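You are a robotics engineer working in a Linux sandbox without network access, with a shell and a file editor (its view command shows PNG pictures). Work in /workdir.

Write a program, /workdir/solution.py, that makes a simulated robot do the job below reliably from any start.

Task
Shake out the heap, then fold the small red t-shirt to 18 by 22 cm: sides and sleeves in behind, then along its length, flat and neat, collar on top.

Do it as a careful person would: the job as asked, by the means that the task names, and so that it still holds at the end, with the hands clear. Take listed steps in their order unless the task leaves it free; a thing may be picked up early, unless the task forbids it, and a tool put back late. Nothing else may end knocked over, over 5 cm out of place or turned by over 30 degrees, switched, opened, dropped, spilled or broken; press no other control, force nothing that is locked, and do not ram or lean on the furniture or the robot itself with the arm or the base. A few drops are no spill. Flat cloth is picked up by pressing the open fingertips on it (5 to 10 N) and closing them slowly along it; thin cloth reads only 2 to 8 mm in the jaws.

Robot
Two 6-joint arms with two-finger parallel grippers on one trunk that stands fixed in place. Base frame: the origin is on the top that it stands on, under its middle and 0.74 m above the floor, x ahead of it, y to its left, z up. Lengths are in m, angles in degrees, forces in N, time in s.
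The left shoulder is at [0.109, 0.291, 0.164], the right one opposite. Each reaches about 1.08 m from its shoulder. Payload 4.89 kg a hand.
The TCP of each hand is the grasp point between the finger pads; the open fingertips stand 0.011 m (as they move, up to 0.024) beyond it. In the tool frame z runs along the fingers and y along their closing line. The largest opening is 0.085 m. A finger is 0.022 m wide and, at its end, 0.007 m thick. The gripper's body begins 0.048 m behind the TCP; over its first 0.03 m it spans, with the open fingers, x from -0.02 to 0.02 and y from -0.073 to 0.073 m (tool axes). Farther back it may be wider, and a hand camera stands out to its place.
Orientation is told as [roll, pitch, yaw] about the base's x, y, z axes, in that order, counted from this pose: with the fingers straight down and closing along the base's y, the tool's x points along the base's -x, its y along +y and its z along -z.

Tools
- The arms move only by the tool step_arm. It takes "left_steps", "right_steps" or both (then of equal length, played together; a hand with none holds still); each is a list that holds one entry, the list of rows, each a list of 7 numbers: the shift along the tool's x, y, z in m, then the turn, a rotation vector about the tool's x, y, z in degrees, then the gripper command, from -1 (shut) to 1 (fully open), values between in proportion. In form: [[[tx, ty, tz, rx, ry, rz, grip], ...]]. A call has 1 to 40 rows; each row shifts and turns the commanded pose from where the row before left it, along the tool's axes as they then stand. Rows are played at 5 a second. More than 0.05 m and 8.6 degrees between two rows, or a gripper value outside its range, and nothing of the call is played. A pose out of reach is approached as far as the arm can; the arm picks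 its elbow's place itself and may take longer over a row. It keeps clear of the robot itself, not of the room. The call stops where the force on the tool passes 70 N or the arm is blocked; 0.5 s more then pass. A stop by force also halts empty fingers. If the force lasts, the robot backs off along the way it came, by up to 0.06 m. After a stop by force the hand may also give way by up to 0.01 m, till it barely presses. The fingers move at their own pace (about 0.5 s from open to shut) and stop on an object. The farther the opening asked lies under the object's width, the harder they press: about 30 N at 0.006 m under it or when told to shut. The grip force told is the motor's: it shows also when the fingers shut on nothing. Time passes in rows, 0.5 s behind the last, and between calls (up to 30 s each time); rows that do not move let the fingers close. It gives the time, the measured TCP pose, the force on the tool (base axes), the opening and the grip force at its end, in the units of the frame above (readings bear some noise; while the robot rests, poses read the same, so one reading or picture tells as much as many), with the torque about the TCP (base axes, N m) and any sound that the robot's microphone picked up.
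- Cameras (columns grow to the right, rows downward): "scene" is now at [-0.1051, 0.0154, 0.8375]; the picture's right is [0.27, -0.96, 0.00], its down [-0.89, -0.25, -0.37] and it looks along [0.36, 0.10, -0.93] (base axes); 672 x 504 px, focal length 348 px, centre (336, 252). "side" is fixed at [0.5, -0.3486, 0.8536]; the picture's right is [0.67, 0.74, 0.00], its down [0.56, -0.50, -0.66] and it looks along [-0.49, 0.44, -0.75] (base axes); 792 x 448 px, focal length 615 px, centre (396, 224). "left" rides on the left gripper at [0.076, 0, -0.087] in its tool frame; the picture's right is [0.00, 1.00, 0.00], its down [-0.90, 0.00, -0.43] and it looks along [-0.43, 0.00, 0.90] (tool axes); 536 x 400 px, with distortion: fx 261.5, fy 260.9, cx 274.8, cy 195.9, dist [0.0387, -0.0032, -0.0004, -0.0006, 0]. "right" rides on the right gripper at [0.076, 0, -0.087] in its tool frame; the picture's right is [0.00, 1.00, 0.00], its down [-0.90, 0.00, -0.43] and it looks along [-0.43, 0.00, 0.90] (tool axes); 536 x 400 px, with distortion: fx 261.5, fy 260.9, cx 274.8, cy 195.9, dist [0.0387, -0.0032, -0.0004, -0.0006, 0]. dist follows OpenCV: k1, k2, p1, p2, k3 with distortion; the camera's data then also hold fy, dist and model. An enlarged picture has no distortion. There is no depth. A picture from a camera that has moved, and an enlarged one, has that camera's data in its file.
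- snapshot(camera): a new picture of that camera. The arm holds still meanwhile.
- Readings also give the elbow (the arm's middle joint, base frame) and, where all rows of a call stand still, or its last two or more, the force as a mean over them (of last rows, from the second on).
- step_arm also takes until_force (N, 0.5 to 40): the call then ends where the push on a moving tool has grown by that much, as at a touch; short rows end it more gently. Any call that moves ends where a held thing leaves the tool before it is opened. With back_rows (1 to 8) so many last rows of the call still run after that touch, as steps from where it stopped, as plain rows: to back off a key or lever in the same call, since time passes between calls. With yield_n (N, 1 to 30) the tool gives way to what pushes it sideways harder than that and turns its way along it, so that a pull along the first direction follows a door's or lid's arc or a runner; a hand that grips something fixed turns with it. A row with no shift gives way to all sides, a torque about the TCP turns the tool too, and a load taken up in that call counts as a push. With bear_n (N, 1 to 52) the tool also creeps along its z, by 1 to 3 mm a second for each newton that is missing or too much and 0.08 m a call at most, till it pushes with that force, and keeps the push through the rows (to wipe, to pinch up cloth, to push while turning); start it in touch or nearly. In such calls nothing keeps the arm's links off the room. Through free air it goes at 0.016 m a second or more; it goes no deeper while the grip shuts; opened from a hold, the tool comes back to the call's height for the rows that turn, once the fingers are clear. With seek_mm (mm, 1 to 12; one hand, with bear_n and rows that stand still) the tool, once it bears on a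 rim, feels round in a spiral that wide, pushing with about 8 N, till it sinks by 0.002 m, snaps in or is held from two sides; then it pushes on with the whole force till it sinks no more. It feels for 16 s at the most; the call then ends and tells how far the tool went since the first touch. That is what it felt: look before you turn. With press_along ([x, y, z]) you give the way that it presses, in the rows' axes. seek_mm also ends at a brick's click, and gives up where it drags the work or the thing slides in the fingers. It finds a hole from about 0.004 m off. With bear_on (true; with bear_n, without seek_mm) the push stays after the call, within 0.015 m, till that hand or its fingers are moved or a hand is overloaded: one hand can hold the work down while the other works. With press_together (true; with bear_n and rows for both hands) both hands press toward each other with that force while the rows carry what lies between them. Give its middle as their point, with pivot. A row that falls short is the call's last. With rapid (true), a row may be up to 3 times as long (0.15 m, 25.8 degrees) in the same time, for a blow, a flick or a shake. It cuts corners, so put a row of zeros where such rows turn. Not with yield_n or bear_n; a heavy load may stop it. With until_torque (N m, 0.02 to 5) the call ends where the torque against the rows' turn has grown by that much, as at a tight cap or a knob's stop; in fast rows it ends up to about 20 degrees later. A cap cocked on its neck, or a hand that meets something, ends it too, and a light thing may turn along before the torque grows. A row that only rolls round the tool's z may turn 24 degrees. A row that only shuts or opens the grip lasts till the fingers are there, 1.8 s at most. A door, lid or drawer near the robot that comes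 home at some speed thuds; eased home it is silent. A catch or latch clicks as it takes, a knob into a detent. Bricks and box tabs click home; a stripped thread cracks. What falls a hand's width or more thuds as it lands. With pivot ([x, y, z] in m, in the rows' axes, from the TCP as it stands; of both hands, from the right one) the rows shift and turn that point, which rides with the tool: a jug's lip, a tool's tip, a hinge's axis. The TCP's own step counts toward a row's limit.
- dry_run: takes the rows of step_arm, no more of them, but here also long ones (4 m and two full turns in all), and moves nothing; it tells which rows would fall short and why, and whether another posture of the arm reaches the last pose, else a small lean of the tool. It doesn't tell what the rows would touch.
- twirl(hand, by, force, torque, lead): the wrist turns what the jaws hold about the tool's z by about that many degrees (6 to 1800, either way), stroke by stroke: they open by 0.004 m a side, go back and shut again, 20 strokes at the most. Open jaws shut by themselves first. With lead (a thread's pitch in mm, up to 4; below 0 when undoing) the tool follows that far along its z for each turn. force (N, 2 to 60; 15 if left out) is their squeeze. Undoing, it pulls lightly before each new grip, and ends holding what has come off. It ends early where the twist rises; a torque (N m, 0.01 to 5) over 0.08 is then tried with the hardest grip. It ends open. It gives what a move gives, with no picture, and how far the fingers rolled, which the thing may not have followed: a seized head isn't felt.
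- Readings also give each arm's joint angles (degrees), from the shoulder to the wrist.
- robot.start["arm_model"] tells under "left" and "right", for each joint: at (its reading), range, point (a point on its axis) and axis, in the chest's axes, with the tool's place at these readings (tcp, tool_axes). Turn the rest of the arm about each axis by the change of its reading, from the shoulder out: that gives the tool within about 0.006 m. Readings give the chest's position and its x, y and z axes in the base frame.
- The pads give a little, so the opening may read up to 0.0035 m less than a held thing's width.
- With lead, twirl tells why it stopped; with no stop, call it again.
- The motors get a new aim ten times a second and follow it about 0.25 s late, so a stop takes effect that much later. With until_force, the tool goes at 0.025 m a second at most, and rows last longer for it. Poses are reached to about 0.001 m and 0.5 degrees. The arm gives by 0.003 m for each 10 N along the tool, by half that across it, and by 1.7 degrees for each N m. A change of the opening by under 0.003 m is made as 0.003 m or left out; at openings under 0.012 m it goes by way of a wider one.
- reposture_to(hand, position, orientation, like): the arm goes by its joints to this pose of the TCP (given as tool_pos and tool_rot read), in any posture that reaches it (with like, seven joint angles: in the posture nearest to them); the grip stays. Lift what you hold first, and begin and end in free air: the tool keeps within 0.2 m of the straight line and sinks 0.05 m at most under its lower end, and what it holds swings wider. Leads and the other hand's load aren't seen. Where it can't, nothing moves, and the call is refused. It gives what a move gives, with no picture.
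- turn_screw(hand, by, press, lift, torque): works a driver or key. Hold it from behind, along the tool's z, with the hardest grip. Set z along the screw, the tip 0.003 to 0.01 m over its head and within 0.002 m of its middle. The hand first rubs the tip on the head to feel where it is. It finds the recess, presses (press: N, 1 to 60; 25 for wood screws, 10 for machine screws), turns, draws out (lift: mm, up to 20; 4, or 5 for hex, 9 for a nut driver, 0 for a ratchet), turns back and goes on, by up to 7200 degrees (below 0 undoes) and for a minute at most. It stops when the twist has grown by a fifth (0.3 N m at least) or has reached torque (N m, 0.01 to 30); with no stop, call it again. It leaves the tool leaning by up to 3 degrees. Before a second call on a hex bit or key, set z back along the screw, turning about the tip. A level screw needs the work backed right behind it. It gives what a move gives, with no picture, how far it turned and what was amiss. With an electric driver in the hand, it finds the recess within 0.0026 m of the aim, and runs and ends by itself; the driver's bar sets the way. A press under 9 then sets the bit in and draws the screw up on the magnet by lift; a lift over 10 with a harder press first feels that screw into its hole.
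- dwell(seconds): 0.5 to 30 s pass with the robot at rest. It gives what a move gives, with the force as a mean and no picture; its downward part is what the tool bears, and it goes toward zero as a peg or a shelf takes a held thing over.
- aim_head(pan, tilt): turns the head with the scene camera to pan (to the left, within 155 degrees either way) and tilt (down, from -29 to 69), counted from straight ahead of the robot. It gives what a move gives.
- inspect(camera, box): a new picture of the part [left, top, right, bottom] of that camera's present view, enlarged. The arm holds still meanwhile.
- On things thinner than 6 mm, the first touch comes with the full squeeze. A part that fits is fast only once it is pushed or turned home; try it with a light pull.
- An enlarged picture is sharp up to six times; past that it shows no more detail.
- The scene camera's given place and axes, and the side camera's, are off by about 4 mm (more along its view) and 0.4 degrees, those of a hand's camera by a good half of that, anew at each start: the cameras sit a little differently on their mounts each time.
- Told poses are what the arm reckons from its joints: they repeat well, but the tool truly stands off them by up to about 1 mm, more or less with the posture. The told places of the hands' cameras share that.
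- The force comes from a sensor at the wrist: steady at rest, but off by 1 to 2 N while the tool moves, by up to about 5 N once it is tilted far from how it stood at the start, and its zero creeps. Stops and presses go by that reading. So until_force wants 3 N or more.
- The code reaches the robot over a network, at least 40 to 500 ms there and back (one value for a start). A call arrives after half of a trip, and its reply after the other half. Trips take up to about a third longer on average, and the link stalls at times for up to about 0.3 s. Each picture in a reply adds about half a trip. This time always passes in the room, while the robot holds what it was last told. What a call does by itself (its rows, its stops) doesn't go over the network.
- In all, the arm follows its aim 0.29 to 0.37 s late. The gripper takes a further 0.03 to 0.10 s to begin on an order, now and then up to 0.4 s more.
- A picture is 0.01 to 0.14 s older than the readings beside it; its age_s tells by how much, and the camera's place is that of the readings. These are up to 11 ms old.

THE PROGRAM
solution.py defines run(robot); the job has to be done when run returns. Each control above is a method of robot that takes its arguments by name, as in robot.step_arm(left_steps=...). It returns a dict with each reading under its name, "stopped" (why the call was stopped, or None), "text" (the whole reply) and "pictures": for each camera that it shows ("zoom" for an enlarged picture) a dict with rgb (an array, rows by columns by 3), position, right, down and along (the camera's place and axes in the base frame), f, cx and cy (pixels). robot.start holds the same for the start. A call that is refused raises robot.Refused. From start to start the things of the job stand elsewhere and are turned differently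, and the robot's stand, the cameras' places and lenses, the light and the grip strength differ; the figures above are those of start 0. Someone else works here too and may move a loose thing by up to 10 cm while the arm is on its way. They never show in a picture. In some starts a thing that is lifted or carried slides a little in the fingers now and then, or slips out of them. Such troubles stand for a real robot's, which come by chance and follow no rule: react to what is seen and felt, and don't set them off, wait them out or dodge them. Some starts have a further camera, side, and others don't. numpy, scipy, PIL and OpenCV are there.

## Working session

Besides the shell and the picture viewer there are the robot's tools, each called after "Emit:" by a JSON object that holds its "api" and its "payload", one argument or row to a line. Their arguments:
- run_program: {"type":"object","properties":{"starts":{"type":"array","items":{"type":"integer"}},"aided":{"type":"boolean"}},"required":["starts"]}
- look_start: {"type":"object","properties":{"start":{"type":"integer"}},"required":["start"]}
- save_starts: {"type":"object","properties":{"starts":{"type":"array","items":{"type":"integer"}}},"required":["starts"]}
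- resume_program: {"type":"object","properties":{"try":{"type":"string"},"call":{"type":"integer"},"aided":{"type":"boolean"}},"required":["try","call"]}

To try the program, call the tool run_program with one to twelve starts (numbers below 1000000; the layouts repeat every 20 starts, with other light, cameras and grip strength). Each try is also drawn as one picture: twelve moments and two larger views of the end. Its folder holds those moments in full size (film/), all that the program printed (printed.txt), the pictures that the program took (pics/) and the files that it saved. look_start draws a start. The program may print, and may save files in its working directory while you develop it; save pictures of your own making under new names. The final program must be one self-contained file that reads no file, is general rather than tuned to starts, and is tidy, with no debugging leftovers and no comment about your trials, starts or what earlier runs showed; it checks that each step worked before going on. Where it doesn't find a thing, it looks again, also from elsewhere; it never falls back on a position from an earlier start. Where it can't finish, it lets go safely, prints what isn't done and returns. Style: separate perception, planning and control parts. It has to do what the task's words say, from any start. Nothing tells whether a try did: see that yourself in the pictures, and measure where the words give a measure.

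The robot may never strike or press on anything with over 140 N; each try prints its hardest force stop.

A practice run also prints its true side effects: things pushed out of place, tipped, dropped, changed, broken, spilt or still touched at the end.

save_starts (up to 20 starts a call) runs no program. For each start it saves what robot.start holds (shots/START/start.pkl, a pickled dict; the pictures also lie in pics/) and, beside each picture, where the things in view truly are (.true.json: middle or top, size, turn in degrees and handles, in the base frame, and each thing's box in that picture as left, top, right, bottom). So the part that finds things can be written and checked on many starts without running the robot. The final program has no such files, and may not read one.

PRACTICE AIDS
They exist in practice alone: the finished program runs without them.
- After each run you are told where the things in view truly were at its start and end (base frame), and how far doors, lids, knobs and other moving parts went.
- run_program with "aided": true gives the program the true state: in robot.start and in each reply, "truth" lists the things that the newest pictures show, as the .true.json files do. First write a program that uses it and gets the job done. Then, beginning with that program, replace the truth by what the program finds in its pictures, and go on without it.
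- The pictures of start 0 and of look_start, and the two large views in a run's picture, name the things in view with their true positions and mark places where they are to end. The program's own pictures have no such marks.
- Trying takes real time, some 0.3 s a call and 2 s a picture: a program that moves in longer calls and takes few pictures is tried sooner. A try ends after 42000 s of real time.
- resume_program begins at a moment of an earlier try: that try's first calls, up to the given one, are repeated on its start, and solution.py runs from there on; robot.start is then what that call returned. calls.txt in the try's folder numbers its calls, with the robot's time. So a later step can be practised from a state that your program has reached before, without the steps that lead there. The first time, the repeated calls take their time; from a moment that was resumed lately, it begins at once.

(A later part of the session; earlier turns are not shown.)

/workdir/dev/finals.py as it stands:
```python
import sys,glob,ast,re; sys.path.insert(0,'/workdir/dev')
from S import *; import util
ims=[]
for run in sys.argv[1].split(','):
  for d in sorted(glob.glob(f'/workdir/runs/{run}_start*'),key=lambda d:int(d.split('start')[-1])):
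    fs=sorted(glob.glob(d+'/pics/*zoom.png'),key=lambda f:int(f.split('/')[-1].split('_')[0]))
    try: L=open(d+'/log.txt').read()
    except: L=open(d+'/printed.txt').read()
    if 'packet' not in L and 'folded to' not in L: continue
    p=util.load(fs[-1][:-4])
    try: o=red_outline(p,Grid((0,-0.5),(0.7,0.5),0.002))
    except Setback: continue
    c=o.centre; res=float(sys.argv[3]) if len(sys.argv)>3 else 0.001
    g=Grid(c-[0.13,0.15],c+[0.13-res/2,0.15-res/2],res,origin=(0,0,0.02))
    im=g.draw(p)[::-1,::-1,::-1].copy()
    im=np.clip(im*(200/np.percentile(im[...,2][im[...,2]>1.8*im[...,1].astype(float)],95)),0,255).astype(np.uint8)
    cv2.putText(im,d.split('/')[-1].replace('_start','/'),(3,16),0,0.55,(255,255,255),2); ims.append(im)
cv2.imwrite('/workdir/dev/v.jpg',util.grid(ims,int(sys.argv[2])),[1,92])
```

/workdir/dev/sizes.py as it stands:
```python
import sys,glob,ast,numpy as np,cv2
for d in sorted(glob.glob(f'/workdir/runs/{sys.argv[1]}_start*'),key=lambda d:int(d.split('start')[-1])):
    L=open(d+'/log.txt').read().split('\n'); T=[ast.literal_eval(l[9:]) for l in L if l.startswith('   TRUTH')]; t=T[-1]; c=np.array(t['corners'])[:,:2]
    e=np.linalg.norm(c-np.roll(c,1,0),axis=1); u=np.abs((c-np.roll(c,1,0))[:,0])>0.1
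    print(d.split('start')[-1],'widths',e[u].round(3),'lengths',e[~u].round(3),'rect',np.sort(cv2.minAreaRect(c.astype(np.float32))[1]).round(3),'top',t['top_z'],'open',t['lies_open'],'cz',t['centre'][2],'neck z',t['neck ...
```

Emit:
{"api": "run_program", "payload": {
  "starts": [44,45,46,47,48,49,50,51,52,53,54,55],
  "aided": true
}}

```text
start 44: the program ran to its end; ended at 398 s after 162 calls; force stops 0; side effects: none; picture: runs/023_start44/film.png
truly, at the start (base frame, m): small red t-shirt middle [0.238, 0.07, 0.032], its own corners (two of the hem, then the upper outer ends) [[0.159, 0.066, 0.001], [0.231, 0.075, 0.001], [0.287, -0.028, 0.001], [0.183, 0.147, 0.001]], the middle of its top edge [0.322, 0.048, 0.005], 20% lying open; welcome sign middle [0.617, -0.114, 0.025], turned -90.0 degrees; ironing basket middle [0.507, -0.414, 0.045], turned -1.0 degrees
truly, at the end (base frame, m): small red t-shirt middle [0.347, -0.063, 0.013], its own corners (two of the hem, then the upper outer ends) [[0.392, -0.188, 0.006], [0.318, -0.189, 0.019], [0.304, -0.029, 0.009], [0.367, -0.045, 0.015]], the middle of its top edge [0.339, -0.144, 0.008], 29% lying open; ironing basket middle [0.507, -0.414, 0.045], turned -1.0 degrees; welcome sign middle [0.617, -0.114, 0.025], turned -90.0 degrees

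start 45: the program ran to its end; ended at 474 s after 181 calls; force stops 0; side effects: none; picture: runs/023_start45/film.png
truly, at the start (base frame, m): small red t-shirt middle [0.232, 0.052, 0.032], its own corners (two of the hem, then the upper outer ends) [[0.311, 0.056, 0.001], [0.239, 0.047, 0.001], [0.183, 0.15, 0.001], [0.287, -0.025, 0.001]], the middle of its top edge [0.148, 0.074, 0.005], 20% lying open; welcome sign middle [0.617, -0.114, 0.025], turned -90.0 degrees; ironing basket middle [0.517, -0.411, 0.045], turned 0.0 degrees
truly, at the end (base frame, m): small red t-shirt middle [0.356, -0.058, 0.012], its own corners (two of the hem, then the upper outer ends) [[0.384, -0.175, 0.015], [0.317, -0.17, 0.01], [0.396, -0.055, 0.02], [0.372, -0.084, 0.005]], the middle of its top edge [0.338, -0.154, 0.006], 28% lying open; ironing basket middle [0.517, -0.411, 0.045], turned 0.0 degrees; welcome sign middle [0.617, -0.114, 0.025], turned -90.0 degrees

start 46: the program ran to its end; ended at 330 s after 135 calls; force stops 0; side effects: none; picture: runs/023_start46/film.png
truly, at the start (base frame, m): small red t-shirt middle [0.182, 0.052, 0.032], its own corners (two of the hem, then the upper outer ends) [[0.261, 0.056, 0.001], [0.189, 0.047, 0.001], [0.133, 0.15, 0.001], [0.237, -0.025, 0.001]], the middle of its top edge [0.098, 0.074, 0.005], 20% lying open; welcome sign middle [0.567, -0.114, 0.025], turned -90.0 degrees
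truly, at the end (base frame, m): small red t-shirt middle [0.296, -0.082, 0.015], its own corners (two of the hem, then the upper outer ends) [[0.319, -0.184, 0.008], [0.26, -0.2, 0.014], [0.32, -0.054, 0.025], [0.33, -0.077, 0.008]], the middle of its top edge [0.261, -0.144, 0.037], 26% lying open; ironing basket middle [0.472, -0.401, 0.045], turned 1.0 degrees; welcome sign middle [0.567, -0.114, 0.025], turned -90.0 degrees

start 47: the program ran to its end; ended at 248 s after 114 calls; force stops 0; side effects: none; picture: runs/023_start47/film.png
truly, at the start (base frame, m): small red t-shirt middle [0.238, 0.07, 0.032], its own corners (two of the hem, then the upper outer ends) [[0.159, 0.066, 0.001], [0.231, 0.075, 0.001], [0.287, -0.028, 0.001], [0.183, 0.147, 0.001]], the middle of its top edge [0.322, 0.048, 0.005], 20% lying open; welcome sign middle [0.617, -0.114, 0.025], turned -90.0 degrees
truly, at the end (base frame, m): small red t-shirt middle [0.35, -0.067, 0.013], its own corners (two of the hem, then the upper outer ends) [[0.383, -0.193, 0.014], [0.322, -0.186, 0.014], [0.401, -0.057, 0.027], [0.369, -0.069, 0.004]], the middle of its top edge [0.349, -0.152, 0.012], 28% lying open; ironing basket middle [0.523, -0.416, 0.045], turned -1.0 degrees; welcome sign middle [0.617, -0.114, 0.025], turned -90.0 degrees

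start 48: the program ran to its end; ended at 251 s after 105 calls; force stops 0; side effects: none; picture: runs/023_start48/film.png
truly, at the start (base frame, m): small red t-shirt middle [0.188, 0.07, 0.032], its own corners (two of the hem, then the upper outer ends) [[0.109, 0.066, 0.001], [0.181, 0.075, 0.001], [0.237, -0.028, 0.001], [0.133, 0.147, 0.001]], the middle of its top edge [0.272, 0.048, 0.005], 20% lying open; welcome sign middle [0.567, -0.114, 0.025], turned -90.0 degrees
truly, at the end (base frame, m): small red t-shirt middle [0.302, -0.076, 0.014], its own corners (two of the hem, then the upper outer ends) [[0.309, -0.204, 0.013], [0.268, -0.195, 0.007], [0.29, -0.054, 0.005], [0.304, -0.075, 0.012]], the middle of its top edge [0.3, -0.173, 0.019], 29% lying open; ironing basket middle [0.467, -0.411, 0.045], turned 0.0 degrees; welcome sign middle [0.567, -0.114, 0.025], turned -90.0 degrees

start 49: the program ran to its end; ended at 410 s after 182 calls; force stops 0; side effects: none; picture: runs/023_start49/film.png
truly, at the start (base frame, m): small red t-shirt middle [0.232, 0.052, 0.032], its own corners (two of the hem, then the upper outer ends) [[0.311, 0.056, 0.001], [0.239, 0.047, 0.001], [0.183, 0.15, 0.001], [0.287, -0.025, 0.001]], the middle of its top edge [0.148, 0.074, 0.005], 20% lying open; welcome sign middle [0.617, -0.114, 0.025], turned -90.0 degrees; ironing basket middle [0.517, -0.411, 0.045], turned 0.0 degrees
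truly, at the end (base frame, m): small red t-shirt middle [0.455, 0.025, 0.006], its own corners (two of the hem, then the upper outer ends) [[0.273, 0.181, 0.003], [0.24, -0.11, 0.012], [0.529, -0.214, 0.012], [0.552, 0.254, 0.017]], the middle of its top edge [0.46, 0.021, 0.008], 69% lying open; ironing basket middle [0.517, -0.411, 0.045], turned 0.0 degrees; welcome sign middle [0.617, -0.114, 0.025], turned -90.0 degrees

start 50: the program ran to its end; ended at 495 s after 198 calls; force stops 0; side effects: none; picture: runs/023_start50/film.png
truly, at the start (base frame, m): small red t-shirt middle [0.288, 0.07, 0.032], its own corners (two of the hem, then the upper outer ends) [[0.209, 0.065, 0.001], [0.281, 0.074, 0.001], [0.337, -0.028, 0.001], [0.233, 0.147, 0.001]], the middle of its top edge [0.372, 0.048, 0.005], 20% lying open; welcome sign middle [0.667, -0.114, 0.025], turned -90.0 degrees; ironing basket middle [0.567, -0.411, 0.045], turned 0.0 degrees
truly, at the end (base frame, m): small red t-shirt middle [0.453, 0.044, 0.006], its own corners (two of the hem, then the upper outer ends) [[0.269, -0.082, 0.003], [0.532, -0.21, 0.019], [0.374, 0.034, 0.001], [0.34, 0.241, 0.01]], the middle of its top edge [0.537, 0.222, 0.002], 62% lying open; ironing basket middle [0.567, -0.411, 0.045], turned 0.0 degrees; welcome sign middle [0.667, -0.114, 0.025], turned -90.0 degrees

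start 51: the program ran to its end; ended at 313 s after 127 calls; force stops 0; side effects: none; picture: runs/023_start51/film.png
truly, at the start (base frame, m): small red t-shirt middle [0.232, 0.052, 0.032], its own corners (two of the hem, then the upper outer ends) [[0.311, 0.056, 0.001], [0.239, 0.047, 0.001], [0.183, 0.15, 0.001], [0.287, -0.025, 0.001]], the middle of its top edge [0.148, 0.074, 0.005], 20% lying open; welcome sign middle [0.617, -0.114, 0.025], turned -90.0 degrees; ironing basket middle [0.512, -0.404, 0.045], turned -1.0 degrees
truly, at the end (base frame, m): small red t-shirt middle [0.345, -0.049, 0.014], its own corners (two of the hem, then the upper outer ends) [[0.379, -0.172, 0.016], [0.307, -0.147, 0.006], [0.396, -0.03, 0.028], [0.334, -0.039, 0.012]], the middle of its top edge [0.341, -0.138, 0.006], 27% lying open; ironing basket middle [0.512, -0.404, 0.045], turned -1.0 degrees; welcome sign middle [0.617, -0.114, 0.025], turned -90.0 degrees

start 52: the program ran to its end; ended at 476 s after 222 calls; force stops 0; side effects: none; picture: runs/023_start52/film.png
truly, at the start (base frame, m): small red t-shirt middle [0.238, 0.07, 0.032], its own corners (two of the hem, then the upper outer ends) [[0.159, 0.066, 0.001], [0.231, 0.075, 0.001], [0.287, -0.028, 0.001], [0.183, 0.147, 0.001]], the middle of its top edge [0.322, 0.048, 0.005], 20% lying open; welcome sign middle [0.617, -0.114, 0.025], turned -90.0 degrees
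truly, at the end (base frame, m): small red t-shirt middle [0.373, 0.041, 0.005], its own corners (two of the hem, then the upper outer ends) [[0.261, 0.288, 0.004], [0.546, 0.227, 0.019], [0.541, -0.119, 0.018], [0.21, 0.01, 0.001]], the middle of its top edge [0.339, -0.146, 0.002], 89% lying open; ironing basket middle [0.51, -0.402, 0.045], turned -1.0 degrees; welcome sign middle [0.617, -0.114, 0.025], turned -90.0 degrees

start 53: the program ran to its end; ended at 572 s after 222 calls; force stops 0; side effects: none; picture: runs/023_start53/film.png
truly, at the start (base frame, m): small red t-shirt middle [0.188, 0.07, 0.032], its own corners (two of the hem, then the upper outer ends) [[0.109, 0.066, 0.001], [0.181, 0.075, 0.001], [0.237, -0.028, 0.001], [0.133, 0.147, 0.001]], the middle of its top edge [0.272, 0.048, 0.005], 20% lying open; welcome sign middle [0.567, -0.114, 0.025], turned -90.0 degrees; ironing basket middle [0.467, -0.411, 0.045], turned 0.0 degrees
truly, at the end (base frame, m): small red t-shirt middle [0.315, -0.062, 0.012], its own corners (two of the hem, then the upper outer ends) [[0.34, -0.177, 0.007], [0.28, -0.183, 0.019], [0.364, -0.054, 0.014], [0.307, -0.081, 0.011]], the middle of its top edge [0.302, -0.158, 0.014], 29% lying open; ironing basket middle [0.467, -0.411, 0.045], turned 0.0 degrees; welcome sign middle [0.567, -0.114, 0.025], turned -90.0 degrees

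start 54: the program ran to its end; ended at 569 s after 254 calls; force stops 0; side effects: none; picture: runs/023_start54/film.png
truly, at the start (base frame, m): small red t-shirt middle [0.182, 0.002, 0.032], its own corners (two of the hem, then the upper outer ends) [[0.261, 0.006, 0.001], [0.189, -0.003, 0.001], [0.133, 0.1, 0.001], [0.237, -0.075, 0.001]], the middle of its top edge [0.098, 0.024, 0.005], 20% lying open; welcome sign middle [0.567, -0.164, 0.025], turned -90.0 degrees; ironing basket middle [0.425, -0.457, 0.045], turned -3.0 degrees
truly, at the end (base frame, m): small red t-shirt middle [0.287, -0.054, 0.016], its own corners (two of the hem, then the upper outer ends) [[0.347, -0.179, 0.021], [0.253, -0.161, 0.011], [0.248, -0.101, 0.021], [0.279, 0.002, 0.024]], the middle of its top edge [0.315, -0.126, 0.018], 26% lying open; ironing basket middle [0.425, -0.457, 0.045], turned -3.0 degrees; welcome sign middle [0.567, -0.164, 0.025], turned -90.0 degrees

start 55: the program ran to its end; ended at 242 s after 108 calls; force stops 0; side effects: none; picture: runs/023_start55/film.png
truly, at the start (base frame, m): small red t-shirt middle [0.238, 0.07, 0.032], its own corners (two of the hem, then the upper outer ends) [[0.159, 0.066, 0.001], [0.231, 0.075, 0.001], [0.287, -0.028, 0.001], [0.183, 0.147, 0.001]], the middle of its top edge [0.322, 0.048, 0.005], 20% lying open; welcome sign middle [0.617, -0.114, 0.025], turned -90.0 degrees; ironing basket middle [0.517, -0.405, 0.045], turned -1.0 degrees
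truly, at the end (base frame, m): small red t-shirt middle [0.462, 0.003, 0.014], its own corners (two of the hem, then the upper outer ends) [[0.583, 0.0, 0.022], [0.559, -0.071, 0.013], [0.496, 0.035, 0.02], [0.413, -0.01, 0.007]], the middle of its top edge [0.514, -0.019, 0.041], 27% lying open; ironing basket middle [0.517, -0.405, 0.045], turned -1.0 degrees; welcome sign middle [0.617, -0.114, 0.025], turned -90.0 degrees
```

```bash
cd /workdir; R=$(ls runs | tail -1 | cut -c1-3); echo $R; python3 dev/sizes.py $R; for d in runs/${R}_*; do echo "== $d $(head -1 $d/log.txt) lifts $(grep -c hanging_length $d/log.txt)"; grep "Trying\|Setback\|FAILED\|Not done\|REPINCH\|FORCED\|folded to" $d/log.txt | grep -v "^#" | cut -c1-150; done; python3 dev/finals.py $R 4 0.0008
```

```text
023
44 widths [0.179 0.184] lengths [0.218 0.222] rect [0.184 0.222] top 0.04 open 0.29 cz 0.013 neck z 0.008 ['[0.2014, 0.2292, 0.9332]']
45 widths [0.185 0.184] lengths [0.205 0.215] rect [0.184 0.215] top 0.038 open 0.28 cz 0.012 neck z 0.006 ['[0.195, 0.2206, 0.9524] ']
46 widths [0.171 0.173] lengths [0.21  0.205] rect [0.173 0.21 ] top 0.046 open 0.26 cz 0.015 neck z 0.037 ['[0.1899, 0.2171, 0.9349]']
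47 widths [0.18  0.185] lengths [0.211 0.22 ] rect [0.185 0.22 ] top 0.039 open 0.28 cz 0.013 neck z 0.012 ['[0.1934, 0.2264, 0.941] ']
48 widths [0.164 0.178] lengths [0.219 0.218] rect [0.178 0.219] top 0.05 open 0.29 cz 0.014 neck z 0.019 ['[0.2083, 0.2281, 0.9154]']
49 widths [0.313 0.295] lengths [0.477 0.304] rect [0.298 0.477] top 0.027 open 0.69 cz 0.006 neck z 0.008 []
50 widths [0.299 0.221] lengths [0.457 0.324] rect [0.275 0.457] top 0.026 open 0.62 cz 0.006 neck z 0.002 []
51 widths [0.167 0.176] lengths [0.211 0.221] rect [0.175 0.221] top 0.042 open 0.27 cz 0.014 neck z 0.006 ['[0.192, 0.2252, 0.9513] ']
52 widths [0.368 0.303] lengths [0.336 0.37 ] rect [0.366 0.37 ] top 0.027 open 0.89 cz 0.005 neck z 0.002 ['[0.2495, 0.2304, 0.9143]']
53 widths [0.174 0.184] lengths [0.211 0.215] rect [0.184 0.215] top 0.037 open 0.29 cz 0.012 neck z 0.014 ['[0.1997, 0.2265, 0.9283]']
54 widths [0.15  0.178] lengths [0.209 0.223] rect [0.178 0.222] top 0.055 open 0.26 cz 0.016 neck z 0.018 ['[0.1917, 0.2289, 0.8938]']
55 widths [0.218 0.187] lengths [0.154 0.19 ] rect [0.189 0.218] top 0.057 open 0.27 cz 0.014 neck z 0.041 ['[0.1964, 0.2283, 0.8943]']
== runs/023_start44 variant 44 (2, 4, 0.5, 'r') lifts 6
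FORCED DROP
Trying again: what was held has left the tool
The shirt is folded to 18.6 by 22.4 cm
== runs/023_start45 variant 45 (2, 5, 0.7, 'l') lifts 8
FORCED DROP
Trying again: what was held has left the tool
The shirt is folded to 18.0 by 21.6 cm
== runs/023_start46 variant 46 (2, 2, 0.6, 'l') lifts 4
FORCED DROP
Trying again: what was held has left the tool
Trying again: the hands cannot reach the places to pinch
Trying again: the hands cannot reach the places to pinch
Trying again: the hands cannot reach the places to pinch
The shirt is folded to 17.5 by 21.2 cm
== runs/023_start47 variant 47 (1, 4, 0.5, 'l') lifts 3
FORCED DROP
Trying again: what was held has left the tool
The shirt is folded to 17.8 by 22.1 cm
== runs/023_start48 variant 48 (2, 4, 0.5, 'lr') lifts 3
FORCED DROP
Trying again: what was held has left the tool
The shirt is folded to 19.3 by 22.3 cm
== runs/023_start49 variant 49 (1, 2, 0.5, 'r') lifts 8
FORCED DROP
Trying again: what was held has left the tool
Setback: the hands cannot reach the places to pinch
Setback: the shirt could not be laid open
Not done: shake out, fold one side in, fold the other side in, fold along the length
== runs/023_start50 variant 50 ('fold', 3, 3, 0.4, 'l') lifts 9
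REPINCH [False  True] [0.0033 0.    ]
FORCED DROP
Setback: what was held has left the tool
Setback: the shirt could not be laid open
Not done: shake out, fold one side in, fold the other side in, fold along the length
== runs/023_start51 variant 51 ('fold', 1, 3, 0.3, 'r') lifts 3
FORCED DROP
Trying again: the cloth has slipped
Trying again: the cloth has slipped
The shirt is folded to 17.7 by 22.0 cm
== runs/023_start52 variant 52 ('fold', 2, 3, 0.3, 'l') lifts 9
FORCED DROP
Trying again: the cloth has slipped
Setback: the packet measures 23.5 by 22.5 cm and fills 91% of that
Setback: the shirt could not be laid open
Not done: shake out, fold one side in, fold the other side in, fold along the length
== runs/023_start53 variant 53 ('fold', 3, 3, 0.2, 'lr') lifts 8
FORCED DROP
Trying again: the cloth has slipped
Setback: the shirt's edge is not where it should be
Trying again: the hands cannot reach the places to pinch
Trying again: the hands cannot reach the places to pinch
The shirt is folded to 18.5 by 22.1 cm
== runs/023_start54 variant 54 ('restart', 3) lifts 9
Setback: FORCED RESTART
The shirt is folded to 17.7 by 22.4 cm
== runs/023_start55 variant 55 (2, 5, 0.3, 'r') lifts 4
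FORCED DROP
Trying again: what was held has left the tool
The shirt is folded to 18.1 by 22.3 cm
```

View /workdir/dev/v.jpg

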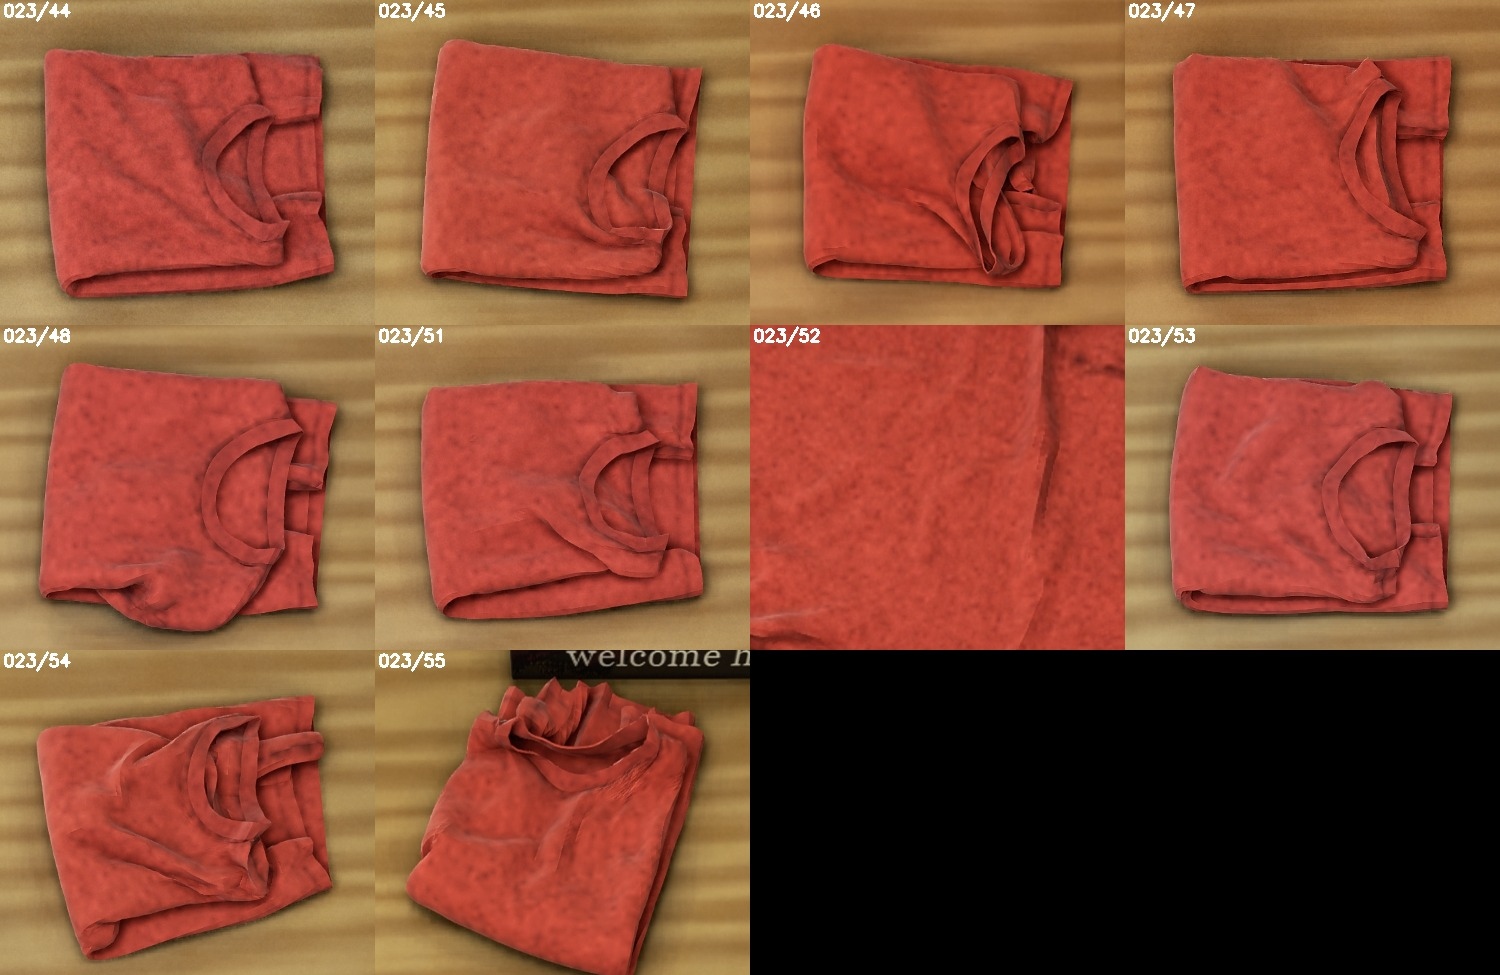

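```bash
cd /workdir; ls; wc -l src/*.py; cat dev/build.sh; cat src/p0.py src/p4.py
```

```text
__pycache__
dev
pics
runs
shots
solution.py
src
src_old_010
src_old_013
src_old_015
src_old_018
start0
   56 src/p0.py
  293 src/p1.py
  154 src/p2a.py
  329 src/p2b.py
  167 src/p3.py
  231 src/p4.py
 1230 total
#!/bin/bash
# build.sh extra files...  -> solution.py (dev build); no arguments: the final file
cd /workdir; cat src/p0.py src/p1.py src/p2a.py src/p2b.py src/p3.py src/p4.py > dev/S.py
if [ $# = 0 ]; then cp dev/S.py solution.py; else cat dev/S.py dev/quiet.py dev/ids.py "$@" > solution.py; fi
"""Shake out a heaped red t-shirt and fold it to 18 by 22 cm with two arms.

Perception turns pictures into top views of the table and reads the shirt's
outline in them. Planning chooses grips and hand paths that keep clear of the
robot and the room. Control plays them and checks the readings. The job puts
the steps in order and looks at the result of each before it goes on.

A hand's state is (x, y, z, roll, pitch, yaw) in m and rad: the point between
its shut fingertips and its orientation. Both hands make an array (2, 6), left
first, and a path is an array (rows, 2, 6).
"""
import contextlib
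import functools
import itertools
import math
from collections import namedtuple

import cv2
import numpy as np
from scipy.ndimage import gaussian_filter1d, map_coordinates
from scipy.spatial import cKDTree
from scipy.spatial.transform import Rotation

FOLDED_WIDTH, FOLDED_LENGTH = 0.18, 0.22
HANDS = ("left", "right")
UP = np.array([0.0, 0.0, 1.0])


class Setback(Exception):
    """A step did not work as planned."""


class Miss(Setback):
    """The hands did not take the cloth along, and it lies about as it did."""


class Slip(Setback):
    """The cloth has left a hand."""


def unit(vector):
    return vector / np.maximum(np.linalg.norm(vector, axis=-1, keepdims=True), 1e-9)


def across(direction):
    """The level direction a quarter turn to the left of the given one."""
    return np.array([-direction[1], direction[0]])


def heading(direction):
    return math.atan2(direction[1], direction[0])


def wrap(angle):
    return (angle + math.pi) % (2 * math.pi) - math.pi



# --------------------------------------------------------------------------
# The job
# --------------------------------------------------------------------------

MOST_LIFTS = 14
SIZE_TOLERANCE = 0.025
# Seen aslant, the packet's height adds about this much to its width and its length.
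SEEN_SIDES = (0.015, 0.005)


class Job:
    """The steps in their order, each with the look that tells whether it worked."""

    def __init__(self, robot):
        self.arms, self.cameras = Arms(robot), Cameras(robot)
        self.room = self.cameras.search(lambda picture: Room(picture, robot_capsules(self.arms.state)))
        self.outline = self.picture = self.last_held = None
        self.likely_along = np.array([1.0, 0.0])
        self.lifts = self.misses = 0
        self.left_to_do = []

    def park(self):
        """Take the hands out of the view; if they are stuck, first give the arms more room."""
        try:
            self.arms.travel(park_pose(self.arms.state, self.room), self.room)
        except Setback:
            self.arms.play(relax(raised(self.arms.state, 0.03)[None], ROAM, self.room, spare=0.025))
            self.arms.travel(park_pose(self.arms.state, self.room), self.room)

    def look(self):
        self.park()
        self.outline, self.picture = self.cameras.find_shirt(self.room)

    def look_at_shirt(self):
        self.look()
        return Shirt(self.outline, self.picture, self.likely_along)

    def let_go(self):
        """Set down what the hands hold and open them."""
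        if self.arms.holding.any():
            with contextlib.suppress(Setback):
                self.arms.play_on(set_down_path(self.arms.state, self.arms.holding, self.room))
        if not self.arms.opening.all():
            self.arms.release(LIFT_OPENING)

    @property
    def depth(self):
        """How much farther in the cloth is gripped after misses."""
        return 0.004 * (self.misses % 4)

    def touch(self, path, opening, thickness):
        """Touch the cloth as planned, corrected by the hands' own view. Gives the path that begins there."""
        self.arms.travel(path[0], self.room, opening)
        pictures = [self.cameras.snapshot(hand) for hand in HANDS]
        shift, fit = cloth_shift(self.outline, pictures, path[1, :, :2])
        if fit > 0.7:
            path = path + np.r_[shift, 0, 0, 0, 0]
        elif not self.misses:
            raise Miss("the shirt is not where it was seen")
        self.arms.touch(path[1], thickness)
        return path[1:]

    def take(self, path, opening, thickness):
        """Pinch the cloth with both hands. Gives the path that begins there, and whether one had to try twice."""
        path = self.touch(path, opening, thickness)
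        missed = self.arms.pinch()
        if missed.any():
            self.arms.reopen(missed, opening + 0.006)
            self.arms.touch(path[0], thickness, missed)
            if self.arms.pinch().any():
                self.arms.release(opening)
                raise Miss("a hand has pinched too little cloth")
        return path, missed.any()

    def shake(self, path, widest):
        """Lift the cloth, draw it taut and shake it. Gives how far it hangs down."""
        self.lifts += 1
        self.arms.carry(path[1:np.argmax(path[:, 0, 2]) + 1])
        self.arms.carry(stretch_path(self.arms.state, widest)[1:], until_force=3)
        self.arms.carry(shake_path(self.arms.state), rapid=True)
        view = [[HANG[0], HANG[1] + side * 0.3, z] for side in (1, -1) for z in (0.0, HANG[2] + 0.02)]
        return hanging_length(self.cameras.enlarged(view), self.arms.state)

    def lay(self, wishes):
        path = first_possible(lambda wish: lay_path(wish, self.room), wishes)
        self.arms.play(path[1:-SWEEP_ROWS])
        self.last_held = self.arms.state[:, :2]
        self.arms.sweep_off(path[-SWEEP_ROWS:], 0.03)
        self.likely_along = np.array([1.0, 0.0] if abs(bar_angle(path[-1])) < 1 else [0.0, 1.0])
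        self.misses = 0

    def lift_by_corners(self):
        pairs = corner_grips(self.outline, self.last_held, self.depth)[self.misses // 4:]
        path = first_possible(lambda grips: plan_pinch(grips, lambda pinch, _: lift_path(pinch), self.room), pairs)
        path, _ = self.take(path, LIFT_OPENING, 0.015)
        older_first = np.argsort(hung_by(path[0, :, :2], self.last_held))
        length = self.shake(path, 0.54)
        wishes = crosswise_lays(self.arms.state, length, self.room)
        if hand_span(self.arms.state) < 0.36 and length > 0.33:
            angles = (math.pi / 2, -math.pi / 2)
            wishes = lengthwise_lays(self.arms.state, angles, min(length, 0.45), self.room) + wishes
        self.lay(wishes)
        self.last_held = self.last_held[older_first]

    def lift_by_hem(self, hem, turn_over):
        path = plan_pinch(hem_grips(self.outline, hem, self.depth),
                          lambda pinch, _: hem_carry(pinch, hem, turn_over, self.room), self.room)
        path, _ = self.take(path, LIFT_OPENING, 0.005)
        length = self.shake(path, HEM_SPAN + 0.04)
        angles = [hem_lay_angle(path[0], hem, turn_over)]
        self.lay(lengthwise_lays(self.arms.state, angles, SHIRT_LENGTH, self.room)
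                 + crosswise_lays(self.arms.state, length, self.room))

    def draw_out_sleeves(self, body):
        path = first_possible(
            lambda way: plan_pinch(sleeve_strokes(self.outline, body, self.room, heading(way)), stroke_path, self.room),
            (body.left, body.along))
        self.arms.stroke(self.touch(path, 0.0, 0.015))

    def can_fold_sides(self, body):
        try:
            for side in (1, -1):
                plan_fold(side_fold(side, self.outline, body, self.room, 0), self.room)
        except Setback:
            return False
        return True

    def shake_out(self):
        """Lift, shake and lay the shirt till it lies open on its front. Gives its body frame."""
        lifts_before, hem_tries, smoothings = self.lifts, 0, 0
        self.misses = 0
        while self.misses < 10:
            shirt, shaken = self.look_at_shirt(), self.lifts > lifts_before
            if shaken and shirt.is_face_down and shirt.sleeve_reach < SLEEVE_OUT - 0.015:
                with contextlib.suppress(Setback):
                    self.draw_out_sleeves(shirt.body)
                shirt = self.look_at_shirt()
            if shaken and shirt.is_face_down:
                settled = shirt.is_smooth or smoothings >= 2 or self.lifts >= MOST_LIFTS
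                if settled and self.can_fold_sides(shirt.body):
                    return shirt.body
                smoothings += 1
            if self.lifts >= MOST_LIFTS:
                break
            by_hem = shirt.hem_is_spread and hem_tries < 3
            hem_tries = 0 if not by_hem or shirt.is_open and not self.misses else hem_tries + 1
            try:
                if by_hem:
                    self.lift_by_hem(shirt.hem, turn_over=not shirt.is_face_down)
                else:
                    self.lift_by_corners()
            except Setback as setback:
                print("Trying again:", setback)
                self.misses += 1
                self.let_go()
        raise Setback("the shirt could not be laid open")

    def carry_over(self, fold):
        """Take a flap over its line; if it slips on the way there, take it back."""
        path, twice = self.take(plan_fold(fold, self.room), fold.opening, 0.015)
        arch, sweep = np.split(shortened(path, fold) if twice else path, [-SWEEP_ROWS])
        try:
            for part in np.split(arch[1:], [len(arch) // 3]):
                self.arms.carry(part)
        except Slip as slip:
            if self.arms.row_of(arch) < 0.75 * len(arch):
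                self.arms.play_on(np.concatenate([arch[:0:-1], [raised(arch[0], 0.006)]]))
                self.arms.sweep_off(with_sweep(self.arms.state[None], -fold.inward, 0.005)[1:], 0.03)
                raise Miss("the cloth has slipped") from slip
            self.arms.play_on(arch)
        self.arms.sweep_off(sweep, 0.016 + fold.sweep / 4)

    def look_for(self, ring, body, tolerance):
        """Look for a shirt with this outline, wherever it now lies. Gives its body frame."""
        self.look()
        shape = np.column_stack(body.measure(np.vstack([ring, ring[:1]])))
        body, misfit = self.outline.match(shape, body.along)
        if misfit > tolerance:
            raise Setback("the shirt has not the shape that it should have")
        return body

    def fold(self, choose, body):
        """Make one fold and check it. Gives the body frame as it then lies."""
        for self.misses in range(4):
            fold, ring = choose(self.outline, body, self.room, self.depth), self.outline.ring
            try:
                self.carry_over(fold)
                return self.look_for(ring[(ring - fold.line) @ fold.inward > 0], body, 0.014)
            except Miss as miss:
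                print("Trying again:", miss)
                body = self.look_for(ring, body, 0.018)
        raise Setback("the cloth could not be taken over the fold")

    def check_packet(self, body):
        width, length, filled = packet_size(self.outline, body)
        width, length = width - SEEN_SIDES[0], length - SEEN_SIDES[1]
        size = f"{100 * width:.1f} by {100 * length:.1f} cm"
        if max(abs(width - FOLDED_WIDTH), abs(length - FOLDED_LENGTH)) > SIZE_TOLERANCE or filled < 0.85:
            raise Setback(f"the packet measures {size} and fills {filled:.0%} of that")
        if creased_share(self.picture, self.outline, body) > 0.03:
            raise Setback("the packet's top is not smooth")
        print("The shirt is folded to", size)

    def attempt(self):
        self.left_to_do = ["shake out", "fold one side in", "fold the other side in", "fold along the length"]
        body = self.shake_out()
        for choose in (functools.partial(side_fold, 1), functools.partial(side_fold, -1), length_fold):
            del self.left_to_do[0]
            body = self.fold(choose, body)
        self.check_packet(body)


def run(robot):
    try:
        job = Job(robot)
    except Setback as setback:
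        print("Nothing is done:", setback)
        return
    for _ in range(4):
        try:
            return job.attempt()
        except Setback as setback:
            print("Setback:", setback)
            with contextlib.suppress(Setback):
                job.let_go()
                job.park()
        if job.lifts >= MOST_LIFTS:
            break
    print("Not done:", ", ".join(job.left_to_do))
```

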